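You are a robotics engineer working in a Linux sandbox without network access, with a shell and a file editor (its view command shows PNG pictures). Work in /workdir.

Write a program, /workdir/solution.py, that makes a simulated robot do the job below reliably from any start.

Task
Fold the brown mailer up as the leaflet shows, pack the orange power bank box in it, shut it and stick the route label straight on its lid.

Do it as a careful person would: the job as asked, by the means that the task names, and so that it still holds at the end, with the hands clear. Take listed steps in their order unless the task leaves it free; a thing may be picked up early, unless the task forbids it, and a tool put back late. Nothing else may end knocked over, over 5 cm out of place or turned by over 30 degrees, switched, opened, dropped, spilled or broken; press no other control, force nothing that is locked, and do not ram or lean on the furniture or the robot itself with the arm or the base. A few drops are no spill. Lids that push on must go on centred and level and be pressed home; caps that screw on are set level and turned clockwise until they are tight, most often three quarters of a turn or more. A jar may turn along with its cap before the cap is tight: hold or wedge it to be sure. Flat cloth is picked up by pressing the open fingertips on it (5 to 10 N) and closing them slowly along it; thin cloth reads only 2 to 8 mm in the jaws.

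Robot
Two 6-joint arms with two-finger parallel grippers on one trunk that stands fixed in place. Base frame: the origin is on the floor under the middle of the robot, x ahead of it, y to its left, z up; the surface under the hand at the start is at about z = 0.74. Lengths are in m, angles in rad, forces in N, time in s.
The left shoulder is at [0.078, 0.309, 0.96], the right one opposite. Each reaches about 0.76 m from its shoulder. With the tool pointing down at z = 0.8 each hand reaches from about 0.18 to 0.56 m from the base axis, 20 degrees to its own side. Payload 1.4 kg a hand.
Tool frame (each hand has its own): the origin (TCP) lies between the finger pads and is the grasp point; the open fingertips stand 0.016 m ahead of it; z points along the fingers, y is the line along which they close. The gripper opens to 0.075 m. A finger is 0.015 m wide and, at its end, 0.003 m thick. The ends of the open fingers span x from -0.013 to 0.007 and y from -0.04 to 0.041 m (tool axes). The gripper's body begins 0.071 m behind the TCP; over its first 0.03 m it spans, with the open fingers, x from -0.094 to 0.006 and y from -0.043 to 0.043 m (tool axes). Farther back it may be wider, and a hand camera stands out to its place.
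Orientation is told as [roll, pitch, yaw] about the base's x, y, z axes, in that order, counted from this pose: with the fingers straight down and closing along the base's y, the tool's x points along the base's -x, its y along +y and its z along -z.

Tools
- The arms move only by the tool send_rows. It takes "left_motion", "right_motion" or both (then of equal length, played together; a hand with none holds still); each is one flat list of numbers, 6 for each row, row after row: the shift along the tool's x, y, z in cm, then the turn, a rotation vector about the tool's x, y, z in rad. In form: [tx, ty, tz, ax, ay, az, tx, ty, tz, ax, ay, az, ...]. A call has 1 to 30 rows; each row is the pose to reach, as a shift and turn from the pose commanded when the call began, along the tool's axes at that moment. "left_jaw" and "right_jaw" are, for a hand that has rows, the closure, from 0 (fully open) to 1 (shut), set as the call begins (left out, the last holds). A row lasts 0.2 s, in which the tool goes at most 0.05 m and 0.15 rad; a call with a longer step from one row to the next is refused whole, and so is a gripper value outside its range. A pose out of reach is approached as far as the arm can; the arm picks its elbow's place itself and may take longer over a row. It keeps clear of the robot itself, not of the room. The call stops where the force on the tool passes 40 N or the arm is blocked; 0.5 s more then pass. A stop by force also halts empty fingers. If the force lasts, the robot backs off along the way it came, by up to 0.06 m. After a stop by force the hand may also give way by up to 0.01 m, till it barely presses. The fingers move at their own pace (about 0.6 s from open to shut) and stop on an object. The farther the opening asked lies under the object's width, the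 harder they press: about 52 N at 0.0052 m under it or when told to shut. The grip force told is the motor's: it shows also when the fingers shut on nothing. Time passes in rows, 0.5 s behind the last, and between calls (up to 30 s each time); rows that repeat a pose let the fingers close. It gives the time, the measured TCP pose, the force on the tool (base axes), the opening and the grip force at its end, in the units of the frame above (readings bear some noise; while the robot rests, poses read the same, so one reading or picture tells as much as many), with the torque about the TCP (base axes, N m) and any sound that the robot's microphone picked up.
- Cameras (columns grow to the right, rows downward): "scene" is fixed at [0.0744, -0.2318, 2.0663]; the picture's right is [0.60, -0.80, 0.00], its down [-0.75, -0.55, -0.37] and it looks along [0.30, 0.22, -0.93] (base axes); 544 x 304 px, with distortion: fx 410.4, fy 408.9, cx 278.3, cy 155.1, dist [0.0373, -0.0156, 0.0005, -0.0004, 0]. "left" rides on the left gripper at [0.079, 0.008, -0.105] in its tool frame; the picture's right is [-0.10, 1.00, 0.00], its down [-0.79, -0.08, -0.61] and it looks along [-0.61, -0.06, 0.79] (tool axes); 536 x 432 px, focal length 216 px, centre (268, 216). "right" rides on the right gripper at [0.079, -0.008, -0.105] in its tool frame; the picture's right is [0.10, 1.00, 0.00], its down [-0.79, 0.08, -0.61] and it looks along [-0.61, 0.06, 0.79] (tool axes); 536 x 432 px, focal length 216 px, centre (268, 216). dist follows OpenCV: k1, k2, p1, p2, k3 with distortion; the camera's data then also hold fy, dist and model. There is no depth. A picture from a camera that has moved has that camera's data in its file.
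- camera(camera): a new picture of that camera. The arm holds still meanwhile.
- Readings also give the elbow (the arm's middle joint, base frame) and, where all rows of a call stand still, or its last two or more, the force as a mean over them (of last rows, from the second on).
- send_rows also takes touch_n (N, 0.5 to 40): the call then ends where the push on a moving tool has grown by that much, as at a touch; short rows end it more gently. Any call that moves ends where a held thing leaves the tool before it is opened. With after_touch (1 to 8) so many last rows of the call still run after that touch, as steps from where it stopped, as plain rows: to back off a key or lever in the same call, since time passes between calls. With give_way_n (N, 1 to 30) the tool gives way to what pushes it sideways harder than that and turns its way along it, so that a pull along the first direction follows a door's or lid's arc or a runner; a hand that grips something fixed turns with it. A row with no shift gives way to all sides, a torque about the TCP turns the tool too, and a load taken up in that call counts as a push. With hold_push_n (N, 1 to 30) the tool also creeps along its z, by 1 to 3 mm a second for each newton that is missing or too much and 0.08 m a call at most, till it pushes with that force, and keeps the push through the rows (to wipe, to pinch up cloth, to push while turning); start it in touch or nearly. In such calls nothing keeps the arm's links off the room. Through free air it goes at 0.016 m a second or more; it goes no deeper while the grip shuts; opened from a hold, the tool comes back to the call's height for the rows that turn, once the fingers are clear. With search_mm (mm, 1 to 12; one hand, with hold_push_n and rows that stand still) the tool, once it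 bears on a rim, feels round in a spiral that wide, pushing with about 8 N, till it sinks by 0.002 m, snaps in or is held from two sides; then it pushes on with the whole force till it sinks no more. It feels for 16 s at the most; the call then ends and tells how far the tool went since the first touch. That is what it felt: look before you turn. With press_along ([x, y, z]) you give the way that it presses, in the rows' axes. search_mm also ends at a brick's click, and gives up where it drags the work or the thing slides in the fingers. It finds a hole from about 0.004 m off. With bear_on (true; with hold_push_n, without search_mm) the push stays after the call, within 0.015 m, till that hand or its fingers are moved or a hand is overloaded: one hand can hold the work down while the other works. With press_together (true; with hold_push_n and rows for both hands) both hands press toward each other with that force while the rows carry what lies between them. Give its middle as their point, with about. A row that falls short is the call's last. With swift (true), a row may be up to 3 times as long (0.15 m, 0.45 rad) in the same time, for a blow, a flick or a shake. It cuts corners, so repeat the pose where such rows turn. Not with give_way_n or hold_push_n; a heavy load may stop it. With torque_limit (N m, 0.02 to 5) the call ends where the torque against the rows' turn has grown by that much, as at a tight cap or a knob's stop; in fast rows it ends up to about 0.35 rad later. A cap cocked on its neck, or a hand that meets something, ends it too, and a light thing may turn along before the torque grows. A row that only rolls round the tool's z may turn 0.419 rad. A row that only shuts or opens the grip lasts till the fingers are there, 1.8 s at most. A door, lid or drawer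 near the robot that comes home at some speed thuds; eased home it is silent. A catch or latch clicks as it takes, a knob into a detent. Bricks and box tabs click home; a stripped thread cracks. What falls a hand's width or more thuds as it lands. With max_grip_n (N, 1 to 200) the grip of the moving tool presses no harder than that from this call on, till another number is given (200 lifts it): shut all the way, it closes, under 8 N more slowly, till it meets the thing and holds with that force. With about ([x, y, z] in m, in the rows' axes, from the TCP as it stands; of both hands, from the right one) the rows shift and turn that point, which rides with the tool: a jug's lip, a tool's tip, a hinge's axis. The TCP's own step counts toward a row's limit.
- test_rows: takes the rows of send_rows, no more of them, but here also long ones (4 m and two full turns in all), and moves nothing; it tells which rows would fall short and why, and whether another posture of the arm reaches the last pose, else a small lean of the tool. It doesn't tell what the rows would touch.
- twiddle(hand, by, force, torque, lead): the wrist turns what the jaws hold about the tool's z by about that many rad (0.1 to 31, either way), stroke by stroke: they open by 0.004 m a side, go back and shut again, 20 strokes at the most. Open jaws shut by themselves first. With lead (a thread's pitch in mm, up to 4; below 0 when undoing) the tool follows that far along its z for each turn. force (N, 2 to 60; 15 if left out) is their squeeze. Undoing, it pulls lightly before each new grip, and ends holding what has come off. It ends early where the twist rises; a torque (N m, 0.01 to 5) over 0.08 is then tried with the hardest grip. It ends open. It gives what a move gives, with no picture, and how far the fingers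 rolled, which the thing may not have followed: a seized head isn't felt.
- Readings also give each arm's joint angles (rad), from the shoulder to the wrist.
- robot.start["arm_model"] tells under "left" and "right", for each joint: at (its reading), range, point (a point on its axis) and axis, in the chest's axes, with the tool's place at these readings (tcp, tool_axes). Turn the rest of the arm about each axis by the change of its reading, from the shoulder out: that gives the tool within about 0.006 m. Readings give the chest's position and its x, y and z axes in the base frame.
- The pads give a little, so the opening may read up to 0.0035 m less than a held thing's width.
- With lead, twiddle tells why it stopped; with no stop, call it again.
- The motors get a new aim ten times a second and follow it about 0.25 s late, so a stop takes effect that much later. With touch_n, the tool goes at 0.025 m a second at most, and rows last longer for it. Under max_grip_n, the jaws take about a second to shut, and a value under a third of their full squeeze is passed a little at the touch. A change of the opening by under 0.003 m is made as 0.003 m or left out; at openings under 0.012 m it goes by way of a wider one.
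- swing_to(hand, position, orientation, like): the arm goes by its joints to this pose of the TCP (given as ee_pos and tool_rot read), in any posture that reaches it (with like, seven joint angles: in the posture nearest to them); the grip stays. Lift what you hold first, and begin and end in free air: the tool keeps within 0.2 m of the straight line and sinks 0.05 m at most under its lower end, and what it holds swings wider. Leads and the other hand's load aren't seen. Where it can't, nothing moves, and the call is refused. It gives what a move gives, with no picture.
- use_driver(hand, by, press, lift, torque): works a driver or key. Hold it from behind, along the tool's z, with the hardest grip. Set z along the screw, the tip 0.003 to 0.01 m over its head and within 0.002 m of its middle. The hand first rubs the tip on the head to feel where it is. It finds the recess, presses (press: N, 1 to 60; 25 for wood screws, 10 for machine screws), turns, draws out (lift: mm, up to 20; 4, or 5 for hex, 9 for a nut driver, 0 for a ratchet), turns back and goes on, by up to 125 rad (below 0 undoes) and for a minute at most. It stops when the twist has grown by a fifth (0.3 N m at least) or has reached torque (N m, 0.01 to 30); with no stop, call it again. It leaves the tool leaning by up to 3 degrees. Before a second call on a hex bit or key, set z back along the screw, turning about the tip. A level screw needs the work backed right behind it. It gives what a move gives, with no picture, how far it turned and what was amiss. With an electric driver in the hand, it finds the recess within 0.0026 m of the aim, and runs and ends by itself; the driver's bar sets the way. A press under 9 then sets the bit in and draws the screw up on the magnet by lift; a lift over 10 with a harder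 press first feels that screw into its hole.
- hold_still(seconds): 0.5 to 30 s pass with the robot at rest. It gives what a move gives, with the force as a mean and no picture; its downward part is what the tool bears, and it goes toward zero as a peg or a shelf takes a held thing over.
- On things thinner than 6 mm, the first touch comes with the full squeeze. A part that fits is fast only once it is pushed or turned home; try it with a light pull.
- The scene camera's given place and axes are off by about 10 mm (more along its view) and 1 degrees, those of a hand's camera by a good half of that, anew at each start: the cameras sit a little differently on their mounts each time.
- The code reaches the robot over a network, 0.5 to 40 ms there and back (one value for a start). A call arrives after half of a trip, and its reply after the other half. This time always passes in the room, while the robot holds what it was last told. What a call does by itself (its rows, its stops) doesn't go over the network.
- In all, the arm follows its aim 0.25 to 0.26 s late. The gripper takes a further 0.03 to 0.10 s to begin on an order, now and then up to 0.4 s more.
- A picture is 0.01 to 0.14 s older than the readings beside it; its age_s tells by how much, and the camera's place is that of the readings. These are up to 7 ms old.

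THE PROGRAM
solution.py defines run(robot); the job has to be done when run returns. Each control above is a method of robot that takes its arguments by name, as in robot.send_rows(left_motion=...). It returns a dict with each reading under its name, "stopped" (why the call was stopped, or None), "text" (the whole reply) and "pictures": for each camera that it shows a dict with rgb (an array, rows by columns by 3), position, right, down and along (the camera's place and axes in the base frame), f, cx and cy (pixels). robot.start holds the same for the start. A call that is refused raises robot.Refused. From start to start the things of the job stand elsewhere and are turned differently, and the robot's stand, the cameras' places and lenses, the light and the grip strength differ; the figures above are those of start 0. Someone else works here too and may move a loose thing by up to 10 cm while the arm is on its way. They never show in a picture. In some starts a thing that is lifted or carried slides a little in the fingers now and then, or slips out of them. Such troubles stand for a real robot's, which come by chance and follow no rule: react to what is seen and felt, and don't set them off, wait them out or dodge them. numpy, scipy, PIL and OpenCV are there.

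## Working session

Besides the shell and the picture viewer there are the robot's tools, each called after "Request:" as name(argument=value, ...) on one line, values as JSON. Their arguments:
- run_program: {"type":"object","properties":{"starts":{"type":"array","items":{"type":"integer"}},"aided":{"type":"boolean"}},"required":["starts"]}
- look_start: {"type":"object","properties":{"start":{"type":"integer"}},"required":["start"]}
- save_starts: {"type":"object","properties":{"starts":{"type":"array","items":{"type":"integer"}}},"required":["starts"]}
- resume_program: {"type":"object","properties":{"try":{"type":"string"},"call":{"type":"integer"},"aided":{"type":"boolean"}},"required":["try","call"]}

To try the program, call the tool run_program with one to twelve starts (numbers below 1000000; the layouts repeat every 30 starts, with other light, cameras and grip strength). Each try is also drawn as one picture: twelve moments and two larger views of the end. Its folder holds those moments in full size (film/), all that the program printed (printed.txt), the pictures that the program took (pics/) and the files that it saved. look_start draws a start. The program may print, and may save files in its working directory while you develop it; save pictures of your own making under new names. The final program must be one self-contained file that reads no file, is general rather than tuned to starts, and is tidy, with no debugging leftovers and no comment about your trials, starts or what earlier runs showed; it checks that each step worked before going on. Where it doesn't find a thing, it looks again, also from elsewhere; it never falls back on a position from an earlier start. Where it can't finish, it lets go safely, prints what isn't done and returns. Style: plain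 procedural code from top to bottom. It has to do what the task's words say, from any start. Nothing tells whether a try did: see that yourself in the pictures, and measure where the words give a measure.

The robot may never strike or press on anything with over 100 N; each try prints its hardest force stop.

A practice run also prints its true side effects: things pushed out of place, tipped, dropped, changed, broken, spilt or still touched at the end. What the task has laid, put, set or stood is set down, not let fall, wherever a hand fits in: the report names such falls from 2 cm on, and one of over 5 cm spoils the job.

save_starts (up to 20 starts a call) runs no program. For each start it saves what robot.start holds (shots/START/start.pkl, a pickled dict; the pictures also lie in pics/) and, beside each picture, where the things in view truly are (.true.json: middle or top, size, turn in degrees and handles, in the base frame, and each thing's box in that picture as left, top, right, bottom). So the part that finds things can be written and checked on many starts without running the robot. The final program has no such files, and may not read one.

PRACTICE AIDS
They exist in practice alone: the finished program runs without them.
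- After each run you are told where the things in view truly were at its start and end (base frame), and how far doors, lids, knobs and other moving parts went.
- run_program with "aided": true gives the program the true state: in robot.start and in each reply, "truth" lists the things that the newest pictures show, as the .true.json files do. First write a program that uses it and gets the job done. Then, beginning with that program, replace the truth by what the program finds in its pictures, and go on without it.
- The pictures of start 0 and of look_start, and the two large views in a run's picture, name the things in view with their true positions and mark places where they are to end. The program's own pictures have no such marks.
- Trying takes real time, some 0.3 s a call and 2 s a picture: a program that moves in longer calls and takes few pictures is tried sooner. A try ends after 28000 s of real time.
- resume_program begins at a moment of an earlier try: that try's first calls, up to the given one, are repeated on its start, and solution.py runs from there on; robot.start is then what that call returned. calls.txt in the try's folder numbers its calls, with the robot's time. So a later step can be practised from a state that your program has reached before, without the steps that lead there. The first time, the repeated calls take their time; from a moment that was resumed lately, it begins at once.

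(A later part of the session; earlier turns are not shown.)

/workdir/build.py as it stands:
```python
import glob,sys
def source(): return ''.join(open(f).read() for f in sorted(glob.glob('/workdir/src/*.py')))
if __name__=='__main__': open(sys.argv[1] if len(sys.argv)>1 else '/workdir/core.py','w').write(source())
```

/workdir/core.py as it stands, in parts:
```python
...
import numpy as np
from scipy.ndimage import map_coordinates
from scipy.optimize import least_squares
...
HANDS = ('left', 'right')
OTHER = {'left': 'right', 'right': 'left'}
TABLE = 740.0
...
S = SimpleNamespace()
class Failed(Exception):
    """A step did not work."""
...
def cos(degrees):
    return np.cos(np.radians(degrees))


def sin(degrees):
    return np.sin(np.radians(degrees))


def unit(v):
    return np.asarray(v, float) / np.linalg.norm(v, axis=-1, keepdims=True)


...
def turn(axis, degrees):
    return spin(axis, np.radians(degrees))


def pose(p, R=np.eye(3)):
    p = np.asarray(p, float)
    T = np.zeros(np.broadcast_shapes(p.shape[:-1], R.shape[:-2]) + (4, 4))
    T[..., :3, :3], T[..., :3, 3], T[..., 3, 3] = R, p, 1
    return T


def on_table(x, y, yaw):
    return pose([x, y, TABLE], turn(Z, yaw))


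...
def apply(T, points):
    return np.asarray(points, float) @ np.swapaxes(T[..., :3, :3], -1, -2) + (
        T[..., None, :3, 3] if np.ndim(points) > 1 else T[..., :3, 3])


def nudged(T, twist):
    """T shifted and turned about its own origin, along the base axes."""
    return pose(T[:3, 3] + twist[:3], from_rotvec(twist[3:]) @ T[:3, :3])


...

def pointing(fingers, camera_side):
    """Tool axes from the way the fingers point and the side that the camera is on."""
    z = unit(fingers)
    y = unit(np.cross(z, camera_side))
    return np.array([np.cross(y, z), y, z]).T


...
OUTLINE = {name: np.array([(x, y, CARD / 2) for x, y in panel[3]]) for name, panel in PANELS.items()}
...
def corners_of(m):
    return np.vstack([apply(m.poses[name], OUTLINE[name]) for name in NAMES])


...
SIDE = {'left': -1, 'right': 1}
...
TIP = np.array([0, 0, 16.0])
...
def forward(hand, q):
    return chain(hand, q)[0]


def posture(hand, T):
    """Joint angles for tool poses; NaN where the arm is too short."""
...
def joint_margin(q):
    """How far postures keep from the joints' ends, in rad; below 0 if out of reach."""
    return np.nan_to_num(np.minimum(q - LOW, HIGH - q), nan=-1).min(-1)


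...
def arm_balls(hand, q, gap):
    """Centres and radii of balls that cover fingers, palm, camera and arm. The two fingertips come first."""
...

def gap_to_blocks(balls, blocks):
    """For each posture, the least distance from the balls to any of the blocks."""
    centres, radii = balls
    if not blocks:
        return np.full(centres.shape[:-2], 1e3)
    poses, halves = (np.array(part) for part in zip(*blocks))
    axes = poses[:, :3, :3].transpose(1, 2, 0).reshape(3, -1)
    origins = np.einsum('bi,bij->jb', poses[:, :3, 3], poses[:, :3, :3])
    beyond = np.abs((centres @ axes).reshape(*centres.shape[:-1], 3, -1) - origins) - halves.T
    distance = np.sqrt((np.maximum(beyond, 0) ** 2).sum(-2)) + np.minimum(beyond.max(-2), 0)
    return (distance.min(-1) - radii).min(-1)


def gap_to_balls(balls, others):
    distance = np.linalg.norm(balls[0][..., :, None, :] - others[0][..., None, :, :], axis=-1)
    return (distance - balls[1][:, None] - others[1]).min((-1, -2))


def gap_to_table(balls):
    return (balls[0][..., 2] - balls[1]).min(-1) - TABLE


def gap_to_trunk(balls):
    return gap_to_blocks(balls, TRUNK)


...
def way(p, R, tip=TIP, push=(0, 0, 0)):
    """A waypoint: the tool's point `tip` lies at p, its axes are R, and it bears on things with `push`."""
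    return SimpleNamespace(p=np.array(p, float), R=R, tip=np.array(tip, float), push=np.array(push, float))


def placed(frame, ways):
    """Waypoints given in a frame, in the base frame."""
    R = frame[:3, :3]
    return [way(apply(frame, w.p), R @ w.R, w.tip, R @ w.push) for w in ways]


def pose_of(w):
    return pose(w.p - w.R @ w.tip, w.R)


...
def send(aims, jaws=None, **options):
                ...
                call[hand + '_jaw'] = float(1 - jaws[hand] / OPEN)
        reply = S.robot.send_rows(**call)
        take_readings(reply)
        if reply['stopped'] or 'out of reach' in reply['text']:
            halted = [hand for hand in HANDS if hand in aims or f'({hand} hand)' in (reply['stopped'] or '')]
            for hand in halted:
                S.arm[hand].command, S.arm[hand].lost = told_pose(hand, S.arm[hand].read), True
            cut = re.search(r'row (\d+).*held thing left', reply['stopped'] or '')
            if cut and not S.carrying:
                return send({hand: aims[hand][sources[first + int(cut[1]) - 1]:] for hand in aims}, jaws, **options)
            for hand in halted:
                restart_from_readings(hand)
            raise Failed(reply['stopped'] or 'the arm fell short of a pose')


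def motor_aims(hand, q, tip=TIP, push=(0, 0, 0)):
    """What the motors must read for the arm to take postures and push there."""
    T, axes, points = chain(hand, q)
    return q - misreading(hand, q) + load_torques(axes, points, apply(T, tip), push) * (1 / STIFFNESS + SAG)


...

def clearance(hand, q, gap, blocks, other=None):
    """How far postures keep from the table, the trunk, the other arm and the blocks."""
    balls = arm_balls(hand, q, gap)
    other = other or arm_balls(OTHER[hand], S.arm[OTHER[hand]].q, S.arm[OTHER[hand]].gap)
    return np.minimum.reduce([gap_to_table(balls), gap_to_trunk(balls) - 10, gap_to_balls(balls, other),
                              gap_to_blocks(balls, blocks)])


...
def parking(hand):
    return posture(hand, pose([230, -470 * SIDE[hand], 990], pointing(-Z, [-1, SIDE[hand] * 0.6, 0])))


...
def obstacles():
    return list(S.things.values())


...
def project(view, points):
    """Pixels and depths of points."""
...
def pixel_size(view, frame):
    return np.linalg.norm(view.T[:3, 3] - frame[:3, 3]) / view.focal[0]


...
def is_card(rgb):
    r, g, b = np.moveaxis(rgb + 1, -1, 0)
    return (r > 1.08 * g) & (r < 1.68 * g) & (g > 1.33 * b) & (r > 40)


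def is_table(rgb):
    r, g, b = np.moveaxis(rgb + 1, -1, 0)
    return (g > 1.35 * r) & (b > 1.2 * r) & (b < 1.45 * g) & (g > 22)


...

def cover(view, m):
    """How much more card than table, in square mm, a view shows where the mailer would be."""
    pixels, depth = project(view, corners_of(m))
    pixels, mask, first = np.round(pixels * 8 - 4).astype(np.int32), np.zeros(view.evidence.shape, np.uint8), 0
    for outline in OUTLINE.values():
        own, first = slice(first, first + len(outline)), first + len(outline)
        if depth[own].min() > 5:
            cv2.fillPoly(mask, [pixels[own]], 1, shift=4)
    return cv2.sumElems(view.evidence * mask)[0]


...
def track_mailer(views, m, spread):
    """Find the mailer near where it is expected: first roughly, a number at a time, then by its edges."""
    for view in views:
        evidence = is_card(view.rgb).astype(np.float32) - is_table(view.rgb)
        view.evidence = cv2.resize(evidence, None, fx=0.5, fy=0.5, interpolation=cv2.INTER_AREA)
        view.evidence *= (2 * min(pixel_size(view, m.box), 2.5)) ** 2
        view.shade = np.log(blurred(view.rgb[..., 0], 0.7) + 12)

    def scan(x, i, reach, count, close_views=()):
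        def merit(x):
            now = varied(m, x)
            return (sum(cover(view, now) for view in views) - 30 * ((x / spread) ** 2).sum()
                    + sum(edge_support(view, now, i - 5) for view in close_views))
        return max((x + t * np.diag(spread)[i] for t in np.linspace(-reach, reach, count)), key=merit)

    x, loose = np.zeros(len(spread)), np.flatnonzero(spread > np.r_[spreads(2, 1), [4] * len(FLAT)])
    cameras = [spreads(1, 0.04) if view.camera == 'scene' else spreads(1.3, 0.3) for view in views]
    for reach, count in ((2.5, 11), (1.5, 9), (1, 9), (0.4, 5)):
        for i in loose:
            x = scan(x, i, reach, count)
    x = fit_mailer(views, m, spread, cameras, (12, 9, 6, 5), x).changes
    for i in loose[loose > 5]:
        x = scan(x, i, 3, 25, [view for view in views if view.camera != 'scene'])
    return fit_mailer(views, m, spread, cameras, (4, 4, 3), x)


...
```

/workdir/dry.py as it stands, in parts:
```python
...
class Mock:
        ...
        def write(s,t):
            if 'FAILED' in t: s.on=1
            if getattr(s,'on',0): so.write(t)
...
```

```bash
cd /workdir
python - <<'EOF'
import re
def sub(f,a,b,c=1):
    s=open(f).read(); assert a in s,(f,a); open(f,'w').write(s.replace(a,b,c))
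f='src/a_geometry.py'
sub(f,'''def pointing(fingers, camera_side):
    """Tool axes from the way the fingers point and the side that the camera is on."""
    z = unit(fingers)
    y = unit(np.cross(z, camera_side))
    return np.array([np.cross(y, z), y, z]).T
''','''def pointing(fingers, camera_side, roll=0):
    """Tool axes from the way the fingers point and the side that the camera is on, before a roll."""
    z = unit(fingers)
    y = unit(np.cross(z, camera_side))
    y = y * cos(roll) + np.cross(z, y) * sin(roll)
    return np.stack(np.broadcast_arrays(np.cross(y, z), y, z), -1)


def mix(a, b, share):
    return a + (b - a) * share
''')
sub(f,'''def on_table(x, y, yaw):
    return pose([x, y, TABLE], turn(Z, yaw))
''','''def on_table(x, y, yaw):
    return pose(np.stack(np.broadcast_arrays(x, y, TABLE), -1), turn(Z, yaw))
''')
sub(f,'''def nudged(T, twist):''','''def rotated(R, v):
    return (R @ v[..., None])[..., 0]


def nudged(T, twist):''')
sub(f,'from scipy.ndimage import map_coordinates','from scipy.ndimage import grey_erosion, map_coordinates')
f='src/b_arm.py'
sub(f,'''    distance = np.linalg.norm(balls[0][..., :, None, :] - others[0][..., None, :, :], axis=-1)
    return (distance - balls[1][:, None] - others[1]).min((-1, -2))
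''','''    a, b = balls[0], np.swapaxes(others[0], -1, -2)
    distance = np.sqrt(np.abs((a * a).sum(-1)[..., None] + (b * b).sum(-2)[..., None, :] - 2 * a @ b))
    return (distance - balls[1][:, None] - others[1]).min((-1, -2))
''')
sub(f,'''def gap_to_blocks(balls, blocks):''','''def balls_now(hand):
    return arm_balls(hand, S.arm[hand].q, S.arm[hand].gap)


def gap_to_blocks(balls, blocks):''')
f='src/c_motion.py'
sub(f,'''    return [way(apply(frame, w.p), R @ w.R, w.tip, R @ w.push) for w in ways]


def pose_of(w):
    return pose(w.p - w.R @ w.tip, w.R)
''','''    return [way(apply(frame, w.p), R @ w.R, w.tip, w.push @ R.T) for w in ways]


def shifted(w, by=0, back=0):
    """A waypoint without its push, shifted, and drawn back along the fingers."""
    return way(w.p + by - back * w.R[..., 2], w.R, w.tip)


def way_now(hand):
    T = forward(hand, S.arm[hand].q)
    return way(apply(T, TIP), T[:3, :3])


def pose_of(w):
    return pose(w.p - rotated(w.R, w.tip), w.R)
''')
sub(f,'''            if cut and not S.carrying:
''','''            if cut and not any(S.arm[hand].busy and f'({hand} hand)' in reply['stopped'] for hand in HANDS):
''')
sub(f,'''def clearance(hand, q, gap, blocks, other=None):
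    """How far postures keep from the table, the trunk, the other arm and the blocks."""
    balls = arm_balls(hand, q, gap)
    other = other or arm_balls(OTHER[hand], S.arm[OTHER[hand]].q, S.arm[OTHER[hand]].gap)
    return np.minimum.reduce([gap_to_table(balls), gap_to_trunk(balls) - 10, gap_to_balls(balls, other),
                              gap_to_blocks(balls, blocks)])
''','''def clearance(hand, q, gap, blocks):
    """How far postures keep from the table, the trunk, the other arm and the blocks."""
    balls = arm_balls(hand, q, gap)
    return np.minimum.reduce([gap_to_table(balls), gap_to_trunk(balls) - 10, gap_to_blocks(balls, blocks),
                              gap_to_balls(balls, balls_now(OTHER[hand])) - 8])
''')
sub(f,'pose([230, -470 * SIDE[hand], 990]','pose([200, -500 * SIDE[hand], 990]')
s=open(f).read()
s+='''# ---------------------------------------------------------------- planning

def ease(hand, ways, gap=0, blocks=(), other=None):
    """The room that a hand has along waypoints: in its joints, and to the trunk, things, blocks and the other arm.

    The fingertips may touch the table and the blocks. Waypoints may hold many variants; each gets its own number.
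    """
    q = posture(hand, np.array(np.broadcast_arrays(*map(pose_of, ways))).reshape(len(ways), -1, 4, 4))
    aims = motor_aims(hand, q, TIP, np.array(np.broadcast_arrays(*[w.push for w in ways])).reshape(len(ways), -1, 3))
    balls, told = arm_balls(hand, q, gap), arm_balls(hand, aims, gap)
    body = (balls[0][..., 6:, :], balls[1][6:])
    rooms = [150 * joint_margin(q), 150 * joint_margin(aims), 50 * (q[..., 2] - 0.55), gap_to_trunk(told) - 8,
             gap_to_table(body) + 8, gap_to_blocks(balls, obstacles()) - 5, gap_to_blocks(body, blocks) + 8]
    if other:
        rooms += [gap_to_balls(balls, other) - 8, gap_to_balls(told, other) - 8]
    room = np.nan_to_num(np.min(np.broadcast_arrays(*rooms), 0), nan=-150)
    return room.min(0) - 2 * np.log(np.exp((room.min(0) - room) / 10).mean(0))


def balls_at(hand, w, gap):
    return arm_balls(hand, posture(hand, pose_of(w)), gap)


def search(rooms, rounds=10, **options):
    """Pick the options that leave the most room. Each is a list of values, or a tuple: least, most liked and most.

    rooms(**options) gets a column of values for each option, and gives some rooms for each row; the least counts.
    """
    random = np.random.default_rng(0)
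    smooth = np.array([isinstance(option, tuple) for option in options.values()])
    liked = np.array([(o[1] - o[0]) / (o[2] - o[0]) if isinstance(o, tuple) else 0 for o in options.values()])

    def values(shares):
        return {name: mix(o[0], o[2], share) if isinstance(o, tuple) else np.array(o)[(share * len(o)).astype(int)]
                for (name, o), share in zip(options.items(), shares)}

    fresh, pool = random.random((120, len(options))), np.zeros((0, len(options) + 2))
    fresh[:16, smooth] = liked[smooth]
    for _ in range(rounds):
        room = np.min(np.broadcast_arrays(*rooms(**values(fresh.T[..., None])), fresh[:, 0] + 25), 0)
        merit = np.minimum(room, 25) - 6 * np.abs(fresh - liked)[:, smooth].sum(1)
        pool = np.vstack([pool, np.c_[merit, room, fresh]])
        pool = pool[np.argsort(-pool[:, 0])[:14]]
        if pool[0, 0] > 24:
            break
        a, b, c = pool[random.integers([[6], [14], [14]], size=(3, 40)), 2:]
        fresh = np.where(smooth, np.clip(a + 0.6 * (b - c) + random.normal(0, 0.04, a.shape), 0, 1), a)
    return SimpleNamespace(room=pool[0, 1], merit=pool[0, 0], options=values(pool[0, 2:]))


def agreed(plan):
    """A plan's options, if it leaves enough room."""
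    if plan.room < -6:
        raise Failed('there is no room for the hand')
    return plan.options


'''
open(f,'w').write(s)
f='src/d_vision.py'
sub(f,'''def cover(view, m):
    """How much more card than table, in square mm, a view shows where the mailer would be."""
    pixels, depth = project(view, corners_of(m))
    pixels, mask, first = np.round(pixels * 8 - 4).astype(np.int32), np.zeros(view.evidence.shape, np.uint8), 0
    for outline in OUTLINE.values():
        own, first = slice(first, first + len(outline)), first + len(outline)
        if depth[own].min() > 5:
            cv2.fillPoly(mask, [pixels[own]], 1, shift=4)
    return cv2.sumElems(view.evidence * mask)[0]
''','''def silhouette(view, m, scale=1):
    """Where in a view, shrunk by a scale, the mailer would be."""
    pixels, depth = project(view, corners_of(m))
    pixels, first = np.round(((pixels + 0.5) / scale - 0.5) * 16).astype(np.int32), 0
    mask = np.zeros(np.array(view.rgb.shape[:2]) // scale, np.uint8)
    for outline in OUTLINE.values():
        own, first = slice(first, first + len(outline)), first + len(outline)
        if depth[own].min() > 5:
            cv2.fillPoly(mask, [pixels[own]], 1, shift=4)
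    return mask


def shrunk(mask, pixels):
    return cv2.erode(mask.astype(np.uint8), np.ones((2 * pixels + 1,) * 2))


def cover(view, m):
    """How much more card than table, in square mm, a view shows where the mailer would be."""
    return cv2.sumElems(view.evidence * silhouette(view, m, 2))[0]


def misfit(view, m):
    """The share of the mailer's place in a view that shows table."""
    inside = shrunk(silhouette(view, m), 1 + int(3 / pixel_size(view, m.box))) > 0
    table, card = is_table(view.rgb[inside]).sum(), is_card(view.rgb[inside]).sum()
    return table / (table + card + 100)
''')
sub(f,'''        evidence = is_card(view.rgb).astype(np.float32) - is_table(view.rgb)
        view.evidence = cv2.resize(evidence, None, fx=0.5, fy=0.5, interpolation=cv2.INTER_AREA)
''','''        evidence = shrunk(is_card(view.rgb), 1).astype(np.float32) - shrunk(is_table(view.rgb), 1)
        view.evidence = cv2.resize(evidence, np.array(evidence.shape[::-1]) // 2, interpolation=cv2.INTER_AREA)
''')
sub(f,'- 30 * ((x / spread) ** 2).sum()','- 60 * ((x / spread) ** 2).sum()')
EOF
cat tmp/t_room.py; cat tmp/t_track.py; cat tmp/ov.py; cat tmp/pv.py; grep -h "held thing" runs/*/texts.txt | head -3 | cut -c1-400
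```

```text
import sys; sys.path.insert(0,'/workdir')
from core import *
import pickle,json,time
from PIL import Image,ImageDraw
np.set_printoptions(precision=0,suppress=True,linewidth=200)
W=Image.new('RGB',(260*6,200*5)); rooms={}
for n in range(30):
    t0=time.time()
    st=pickle.load(open(f'/workdir/shots/{n}/start.pkl','rb')); p=st['pictures']['scene']; v=view_of(p,'scene',lens_pose(p))
    T={t['name']:t for t in json.load(open(f'/workdir/shots/{n}/pics/000_scene.true.json'))['things']}
    tp=lambda k:pose(np.array(T[k]['centre'])*1e3,turn(Z,T[k]['yaw']))
    err=lambda F,k,per=360:'None' if F is None else np.r_[(F-tp(k))[:2,3],wrap(yaw_of(F)-T[k]['yaw'],per)]
    tb=on_table(*tp('brown mailer')[:2,3],T['brown mailer']['yaw']); b=find_blank(v); eb=err(b,'brown mailer')
    if b is not None:
        v.T=tb@inverse(b)@v.T; f=fit_mailer([v],mailer(tb,FLAT),mailer_spread(0,0,{}),spreads(12,1),(6,4,3,3))
    bare,S.table=find_table(v); L=find_leaflet(v); B=find_bank(v); F=find_feeder(v)
    print(n,'blank',eb,f.count,'bank',err(B,'orange power bank box',180),'label',err(F,'route label'),'table',GRID[S.table].min(0)[:2],GRID[S.table].max(0)[:2],'leaflet',None if L is None else np.r_[L[:2,3],yaw_of(L)],'%.1fs'%(time.time()-t0))
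    rooms[n]=dict(table=S.table,leaflet=L,bank=tp('orange power bank box'),label=tp('route label'),box=tb)
    ys,xs=np.meshgrid(np.arange(850,-710,-6.),np.arange(1150,-50,-6.))
    a=Image.fromarray(sample(v.rgb,project(v,np.stack([xs,ys,xs*0+740],-1))[0]).astype(np.uint8)); d=ImageDraw.Draw(a); d.text((2,2),str(n),fill=(255,0,0)); px=lambda p:((850-p[1])/6,(1150-p[0])/6)
    d.rectangle([px(GRID[S.table].max(0)),px(GRID[S.table].min(0))],outline=(255,255,0))
    if L is not None: d.line([px(apply(L,[-210,0,0])),px(apply(L,[210,0,0]))],fill=(255,0,0),width=2)
    W.paste(a,((n%6)*260,(n//6)*200))
W.save('/workdir/tmp/a.png'); pickle.dump(rooms,open('/workdir/tmp/rooms.pkl','wb'))
import sys; sys.path.insert(0,'/workdir')
from core import *
import pickle,glob,time
np.set_printoptions(precision=1,suppress=True,linewidth=200)
TN={'front':'front wall','back':'back wall','lid':'lid','tuck':'tuck flap'}
for m,s in (('+','right '),('-','left ')):
    for a,b in (('front ear','front ear'),('back ear','back ear'),('outer','outer wall'),('top','wall top'),('inner','inner wall'),('wing','lid wing')): TN[a+m]=s+b
def tm(T):
    t=T['brown mailer']; return mailer(on_table(*np.array(t['centre'][:2])*1e3,t['yaw']),{k:T.get('brown mailer '+TN[k],{}).get('now',0.) for k in NAMES[1:]})
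L=lambda r:{p['n']:p for p in pickle.load(open(glob.glob(f'/workdir/runs/{r}*/pics.pkl')[0],'rb'))}
p=L('045')[50]; v=view_of(p['picture'],'scene',p['T']); v.T=p['box']@inverse(find_blank(v))@v.T; fit_mailer([v],mailer(p['box'],FLAT),mailer_spread(0,0,{}),[spreads(10,1)],(6,4,3,3,3)); SC=v.T
print('bias',difference(p['box'],tm(p['truth']).box)*[1,1,1,57,57,57])
rng=np.random.default_rng(int(sys.argv[1]) if len(sys.argv)>1 else 0)
for r,ns,free in (('046',(87,),'front'),('046',(89,),'front'),('048',(93,95),'front'),('051',(176,),'front tuck'),('057',(143,),'front back lid'),('063',(159,160,161),'front,back,lid,back ear+,back ear-'),('063',(174,),'front back lid'),('063',(204,205,206),'front ear-,back ear-,back,lid'),('065',(217,218,219),'front ear-,back ear-,back,lid'),('065',(228,),'back'),('065',(248,249,250),'outer-,top-,lid'),('066',(266,267),'lid front back'),('066',(286,287,288),'front ear+,back ear+,lid'),('066',(296,),'lid'),('066',(321,),'lid'),('068',(360,),'lid tuck'),('070',(385,387),'lid,tuck,wing+,wing-'),('070',(398,),'lid,tuck,wing-'),('070',(406,407),'lid tuck'),('071',(404,),'lid tuck'),('072',(409,),'lid tuck'),('071',(424,),'lid tuck'),('072',(428,),'lid tuck'),('074',(459,),'lid')):
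    P=L(r); free=free.split(',' if ',' in free else ' '); t=tm(P[ns[-1]]['truth']); out=[]; t0=time.time()
    for k in range(3):
        vs=[view_of(P[n]['picture'],P[n]['camera'],SC if P[n]['camera']=='scene' else P[n]['T']) for n in ns]
        sp=mailer_spread(8,4,{f:12 for f in free},1.5); x=sp*np.clip(rng.normal(size=len(sp))*1.2,-2,2)
        f=track_mailer(vs,varied(t,x),sp); d=difference(f.mailer.box,t.box); sd=np.sqrt(np.diag(f.covariance))
        out.append('%4.1f %4.1f %4.1f ['%(d[0],d[1],d[5]*57)+' '.join('%.0f'%(f.mailer.folds[n]-t.folds[n]) for n in free)+']')
    print(r,''.join(P[n]['camera'][0] for n in ns),ns[0],' | '.join(out),'n',f.count,'sd',sd[[0,1]],np.array([sd[5+NAMES.index(n)] for n in free]),'%.1fs'%((time.time()-t0)/3))
import sys; sys.path.insert(0,'/workdir')
from core import *
from PIL import Image,ImageDraw
def overlay(v,m,k=1.5,reach=4,tag=''):
    im=Image.fromarray(v.rgb.astype(np.uint8)); e=visible_edges(v,m); miss,tr=measure_edges(v,e,reach)
    if v.camera=='scene':
        c=project(v,m.box[None,:3,3])[0][0].astype(int); o=c-[67,50]; im=im.crop((*o,*(o+[134,100]))); k*=4
    else: o=np.array([0,0]); im=im.crop((0,0,536,400))
    im=im.resize((int(im.width*k),int(im.height*k)),Image.BICUBIC); d=ImageDraw.Draw(im); d.text((2,2),tag,fill=(255,255,0))
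    for p,t in zip((e.pixels+.5-o)*k,tr): d.ellipse([p[0]-1,p[1]-1,p[0]+1,p[1]+1],fill=(0,255,0) if t==1 else (255,255,0) if t else (255,0,0))
    return im
def grid(W,c=2,f='/workdir/tmp/a.png'):
    w,h=W[0].size; O=Image.new('RGB',(w*c,h*((len(W)+c-1)//c)))
    for i,a in enumerate(W): O.paste(a,(i%c*w,i//c*h))
    O.save(f)
import sys,pickle,glob
from PIL import Image,ImageDraw
sys.path.insert(0,'/workdir')
W=[]
for a in sys.argv[1:]:
    r,n=a.split(':')
    P=[p for p in pickle.load(open(glob.glob(f'/workdir/runs/{r}*/pics.pkl')[0],'rb')) if p['n']==int(n)][0]
    im=Image.fromarray(P['picture']['rgb'])
    im=im.rotate(180).crop((0,100,536,432)) if P['camera']!='scene' else im.crop((130,40,398,206)).resize((536,332),Image.BICUBIC)
    ImageDraw.Draw(im).text((2,2),a,fill=(255,0,0)); W.append(im)
O=Image.new('RGB',(536*3,332*((len(W)+2)//3)))
for i,a in enumerate(W): O.paste(a,(i%3*536,i//3*332))
O.save('/workdir/tmp/a.png')
```

```bash
cd /workdir; grep -rh "held thing" runs/*/printed.txt runs/*/calls.txt runs/*/texts.txt 2>/dev/null | cut -c1-300 | head -5; python build.py; python tmp/t_track.py | cut -c1-170; ls runs/074_start22; head -c 1500 runs/074_start22/texts.txt
```

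```text
FAILED [('run', 14), ('go', 10), ('move', 400)] stopped in row 2 (left hand): the held thing left the tool; the commanded pose is now the measured one
bias [-0.1 -0.3  0.   0.   0.   0. ]
046 l 87  2.7  0.5  0.3 [1] |  2.4  0.5  0.3 [1] |  2.3 -0.5  0.5 [3] n 136 sd [1.7 1.8] [2.4] 0.1s
046 s 89  0.2 -0.1 -0.0 [1] | -0.6 -0.4  0.0 [2] | -0.7 -0.9  0.1 [2] n 258 sd [1.5 1.5] [2.3] 0.1s
048 ls 93 -4.9 19.8  9.8 [23] |  1.3 -0.6  0.4 [41] |  6.6 32.0 -10.6 [15] n 30 sd [2.4 3.4] [4.4] 0.2s
051 s 176 -0.6  1.7 -0.0 [16 -9] | -0.6  1.2 -0.1 [21 -9] |  0.1  1.5  0.0 [-7 -1] n 356 sd [1.6 1.4] [2.1 9.2] 0.1s
057 s 143 -0.4  0.1 -0.1 [23 5 -7] | -0.7 -0.7  0.0 [-7 5 -8] | -0.3 -0.8  0.3 [12 3 -4] n 191 sd [1.6 1.5] [11.1  4.1  6.6] 0.1s
063 slr 159 -1.4  0.3  0.3 [1 1 -0 -1 -1] | -1.0  1.0  0.3 [-0 2 -3 -3 -1] | -1.0  1.1  0.3 [-0 1 -2 -2 -1] n 414 sd [0.9 1. ] [0.7 0.7 1.2 2.7 1.2] 0.6s
063 s 174  0.8 -1.3  0.5 [-2 3 -5] | -0.1 -1.2  0.5 [-2 2 -2] | -0.3 -0.6  0.7 [-2 2 -2] n 269 sd [1.5 1.5] [1.2 2.1 3.2] 0.1s
063 lrs 204 -1.1 -0.4  0.7 [-5 0 0 0] | -1.2 -0.7  0.6 [1 -0 1 1] | -1.1 -0.6  0.6 [-4 0 0 1] n 497 sd [0.9 0.9] [2.2 0.7 0.6 1. ] 0.5s
065 lrs 217 -1.3  0.7  0.6 [11 -22 0 -0] | -1.2  0.5  0.7 [19 -7 -0 1] | -1.0  0.3  0.6 [-8 -6 0 1] n 430 sd [0.8 0.9] [4.7 5.2 0.5 0.7] 0.5s
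065 l 228  0.4 -3.0 -0.5 [-1] | -1.8 -1.1 -0.6 [1] |  0.5 -2.1 -0.4 [-1] n 153 sd [2.  1.7] [0.9] 0.1s
065 lrs 248 -0.4  0.0 -0.3 [0 8 -2] | -0.3  0.2 -0.2 [-0 9 0] | -0.6  0.3 -0.2 [0 3 0] n 479 sd [0.9 0.9] [0.4 1.7 1.1] 0.4s
066 sl 266  0.5  0.8  0.4 [-5 -1 3] |  0.7  0.2  0.4 [-2 -1 1] |  0.8  1.0  0.3 [-8 -1 4] n 401 sd [1.  1.1] [1.5 0.6 1. ] 0.3s
066 rls 286 -1.1 -0.5  0.7 [-1 0 -1] | -0.9 -0.5  0.6 [-3 -1 2] | -0.9 -0.2  0.7 [-1 -0 -0] n 450 sd [0.8 0.9] [1.8 1.2 1.2] 0.4s
066 r 296 -2.0  1.5  0.9 [5] | -2.7  1.2  0.9 [6] | -2.1 -1.2  0.8 [-1] n 131 sd [1.9 1.7] [1.3] 0.1s
066 s 321 -3.0 -1.2  0.6 [1] | -2.8 -1.6  0.6 [-1] | -3.1 -1.8  0.5 [-0] n 223 sd [1.6 1.5] [2.] 0.1s
068 s 360 -0.3 -1.0 -0.2 [-4 -3] | -0.6 -0.4 -0.2 [-4 5] | -0.3 -0.9 -0.1 [2 8] n 320 sd [1.4 1.5] [ 2.3 11.5] 0.1s
070 sl 385 -1.8 -1.0  0.6 [2 -0 8 -16] | -0.5 -0.6  0.8 [1 1 11 0] | -1.1  0.3  0.6 [1 1 -16 0] n 573 sd [1.3 1.1] [1.  0.9 9.8 1.2] 0.3s
070 l 398  0.9  1.6  0.7 [-1 3 -0] |  1.0  1.3  0.8 [-1 1 -4] | -1.9  3.5 -0.5 [2 -2 -0] n 177 sd [1.9 1.5] [1.3 1.8 3.7] 0.2s
070 sr 406  1.2 -1.5 -0.2 [0 -3] | -0.2 -1.2 -0.2 [1 -6] | -0.5 -0.7 -0.3 [4 -14] n 339 sd [1.1 1.3] [1.5 3.3] 0.2s
071 l 404  0.4  1.0  0.3 [-1 -1] | -0.9  1.8  0.7 [2 -5] |  1.3  0.5  0.3 [-0 -2] n 134 sd [2.2 1.4] [1.5 1.1] 0.2s
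072 r 409 -2.0 -4.1  0.1 [-2 3] | -2.0 -5.0  0.1 [-2 3] | -2.6 -1.2  0.4 [-1 5] n 173 sd [1.9 1.6] [0.5 2.2] 0.1s
071 s 424 -0.7 -0.3  0.6 [-12 11] |  0.3 -1.6  0.5 [-13 -0] | -1.0 -0.8  0.4 [-9 -3] n 304 sd [1.4 1.5] [2.1 6.5] 0.1s
072 s 428  0.4 -0.2  0.2 [-25 11] | -1.2 -0.5  0.1 [-22 11] |  0.4  0.4 -0.1 [-22 10] n 375 sd [1.4 1.5] [2.6 1.4] 0.1s
074 l 459  1.1 -2.6  0.4 [-14] |  0.2 -2.2  0.6 [-13] |  1.6  4.5  0.9 [-22] n 163 sd [1.8 1.7] [1.1] 0.1s
calls.txt
film
film.png
log.txt
pics
pics.pkl
printed.txt
snaps.pkl
solution.py
texts.txt
#452 t: 896.7
left_ee_pos: [0.3566, 0.4495, 0.9721]
left_tool_rot: [0.133, -0.192, -0.068]
left_contact_force: [5.9, 2.5, 2.2]
left_wrist_torque: [0.13, -0.1, -0.07]
left_finger_gap: 0.0747
left_finger_force: 0.1
left_joint angles: [-0.391, 0.164, 0.0, 1.672, 1.077, 1.606, -0.45]
left_elbow: [0.118, 0.3239, 1.2199]
right_ee_pos: [0.4504, -0.3456, 0.8814]
right_tool_rot: [-1.007, 0.094, 1.346]
right_contact_force: [-0.1, -0.7, -4.7]
right_wrist_torque: [-0.05, -0.04, 0.07]
right_finger_gap: 0.0002
right_finger_force: 50.0
right_joint angles: [0.138, 0.188, 0.0, 2.618, -0.63, 1.925, -1.449]
right_elbow: [0.129, -0.2901, 1.2192]
left joints allow a turn about the tool's z of: [1.571, -2.618]
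chest position: [-0.0, -0.0001, 0.96]
chest axes: [[1.0, 0.0, 0.0], [0.0, 1.0, 0.0], [0.0, 0.0, 1.0]]
#453 t: 899.3
left_ee_pos: [0.2334, 0.4704, 0.9934]
left_tool_rot: [-0.024, -0.003, 0.616]
left_contact_force: [3.8, 4.5, 2.4]
left_wrist_torque: [0.14, 0.0, -0.1]
left_finger_gap: 0.0747
left_finger_force: 0.1
left_joint angles: [-0.766, 0.056, 0.0, 1.716, 1.37, 1.546, -0.15]
left_elbow: [0.085, 0.3239, 1.224]
right_ee_pos: [0.4506, -0.346, 0.8817]
right_tool_rot: [-1.007, 0.094, 1.346]
right_contact_force: [0.6, 0.8, -6.1]
right_wrist_torque: [-0.01, -0.08, -0.02]
right_finger_gap: 0.0002
right_finger_force: 49.9
right_joint angles: [0.136, 0.188, 0.0, 2.616, -0.63, 1.925, -1.449]
right_elbow: [0.1289, -0.2911, 1.219]
left joints allow a turn about the tool's z of: [1.92, -2.269]
chest pos
```

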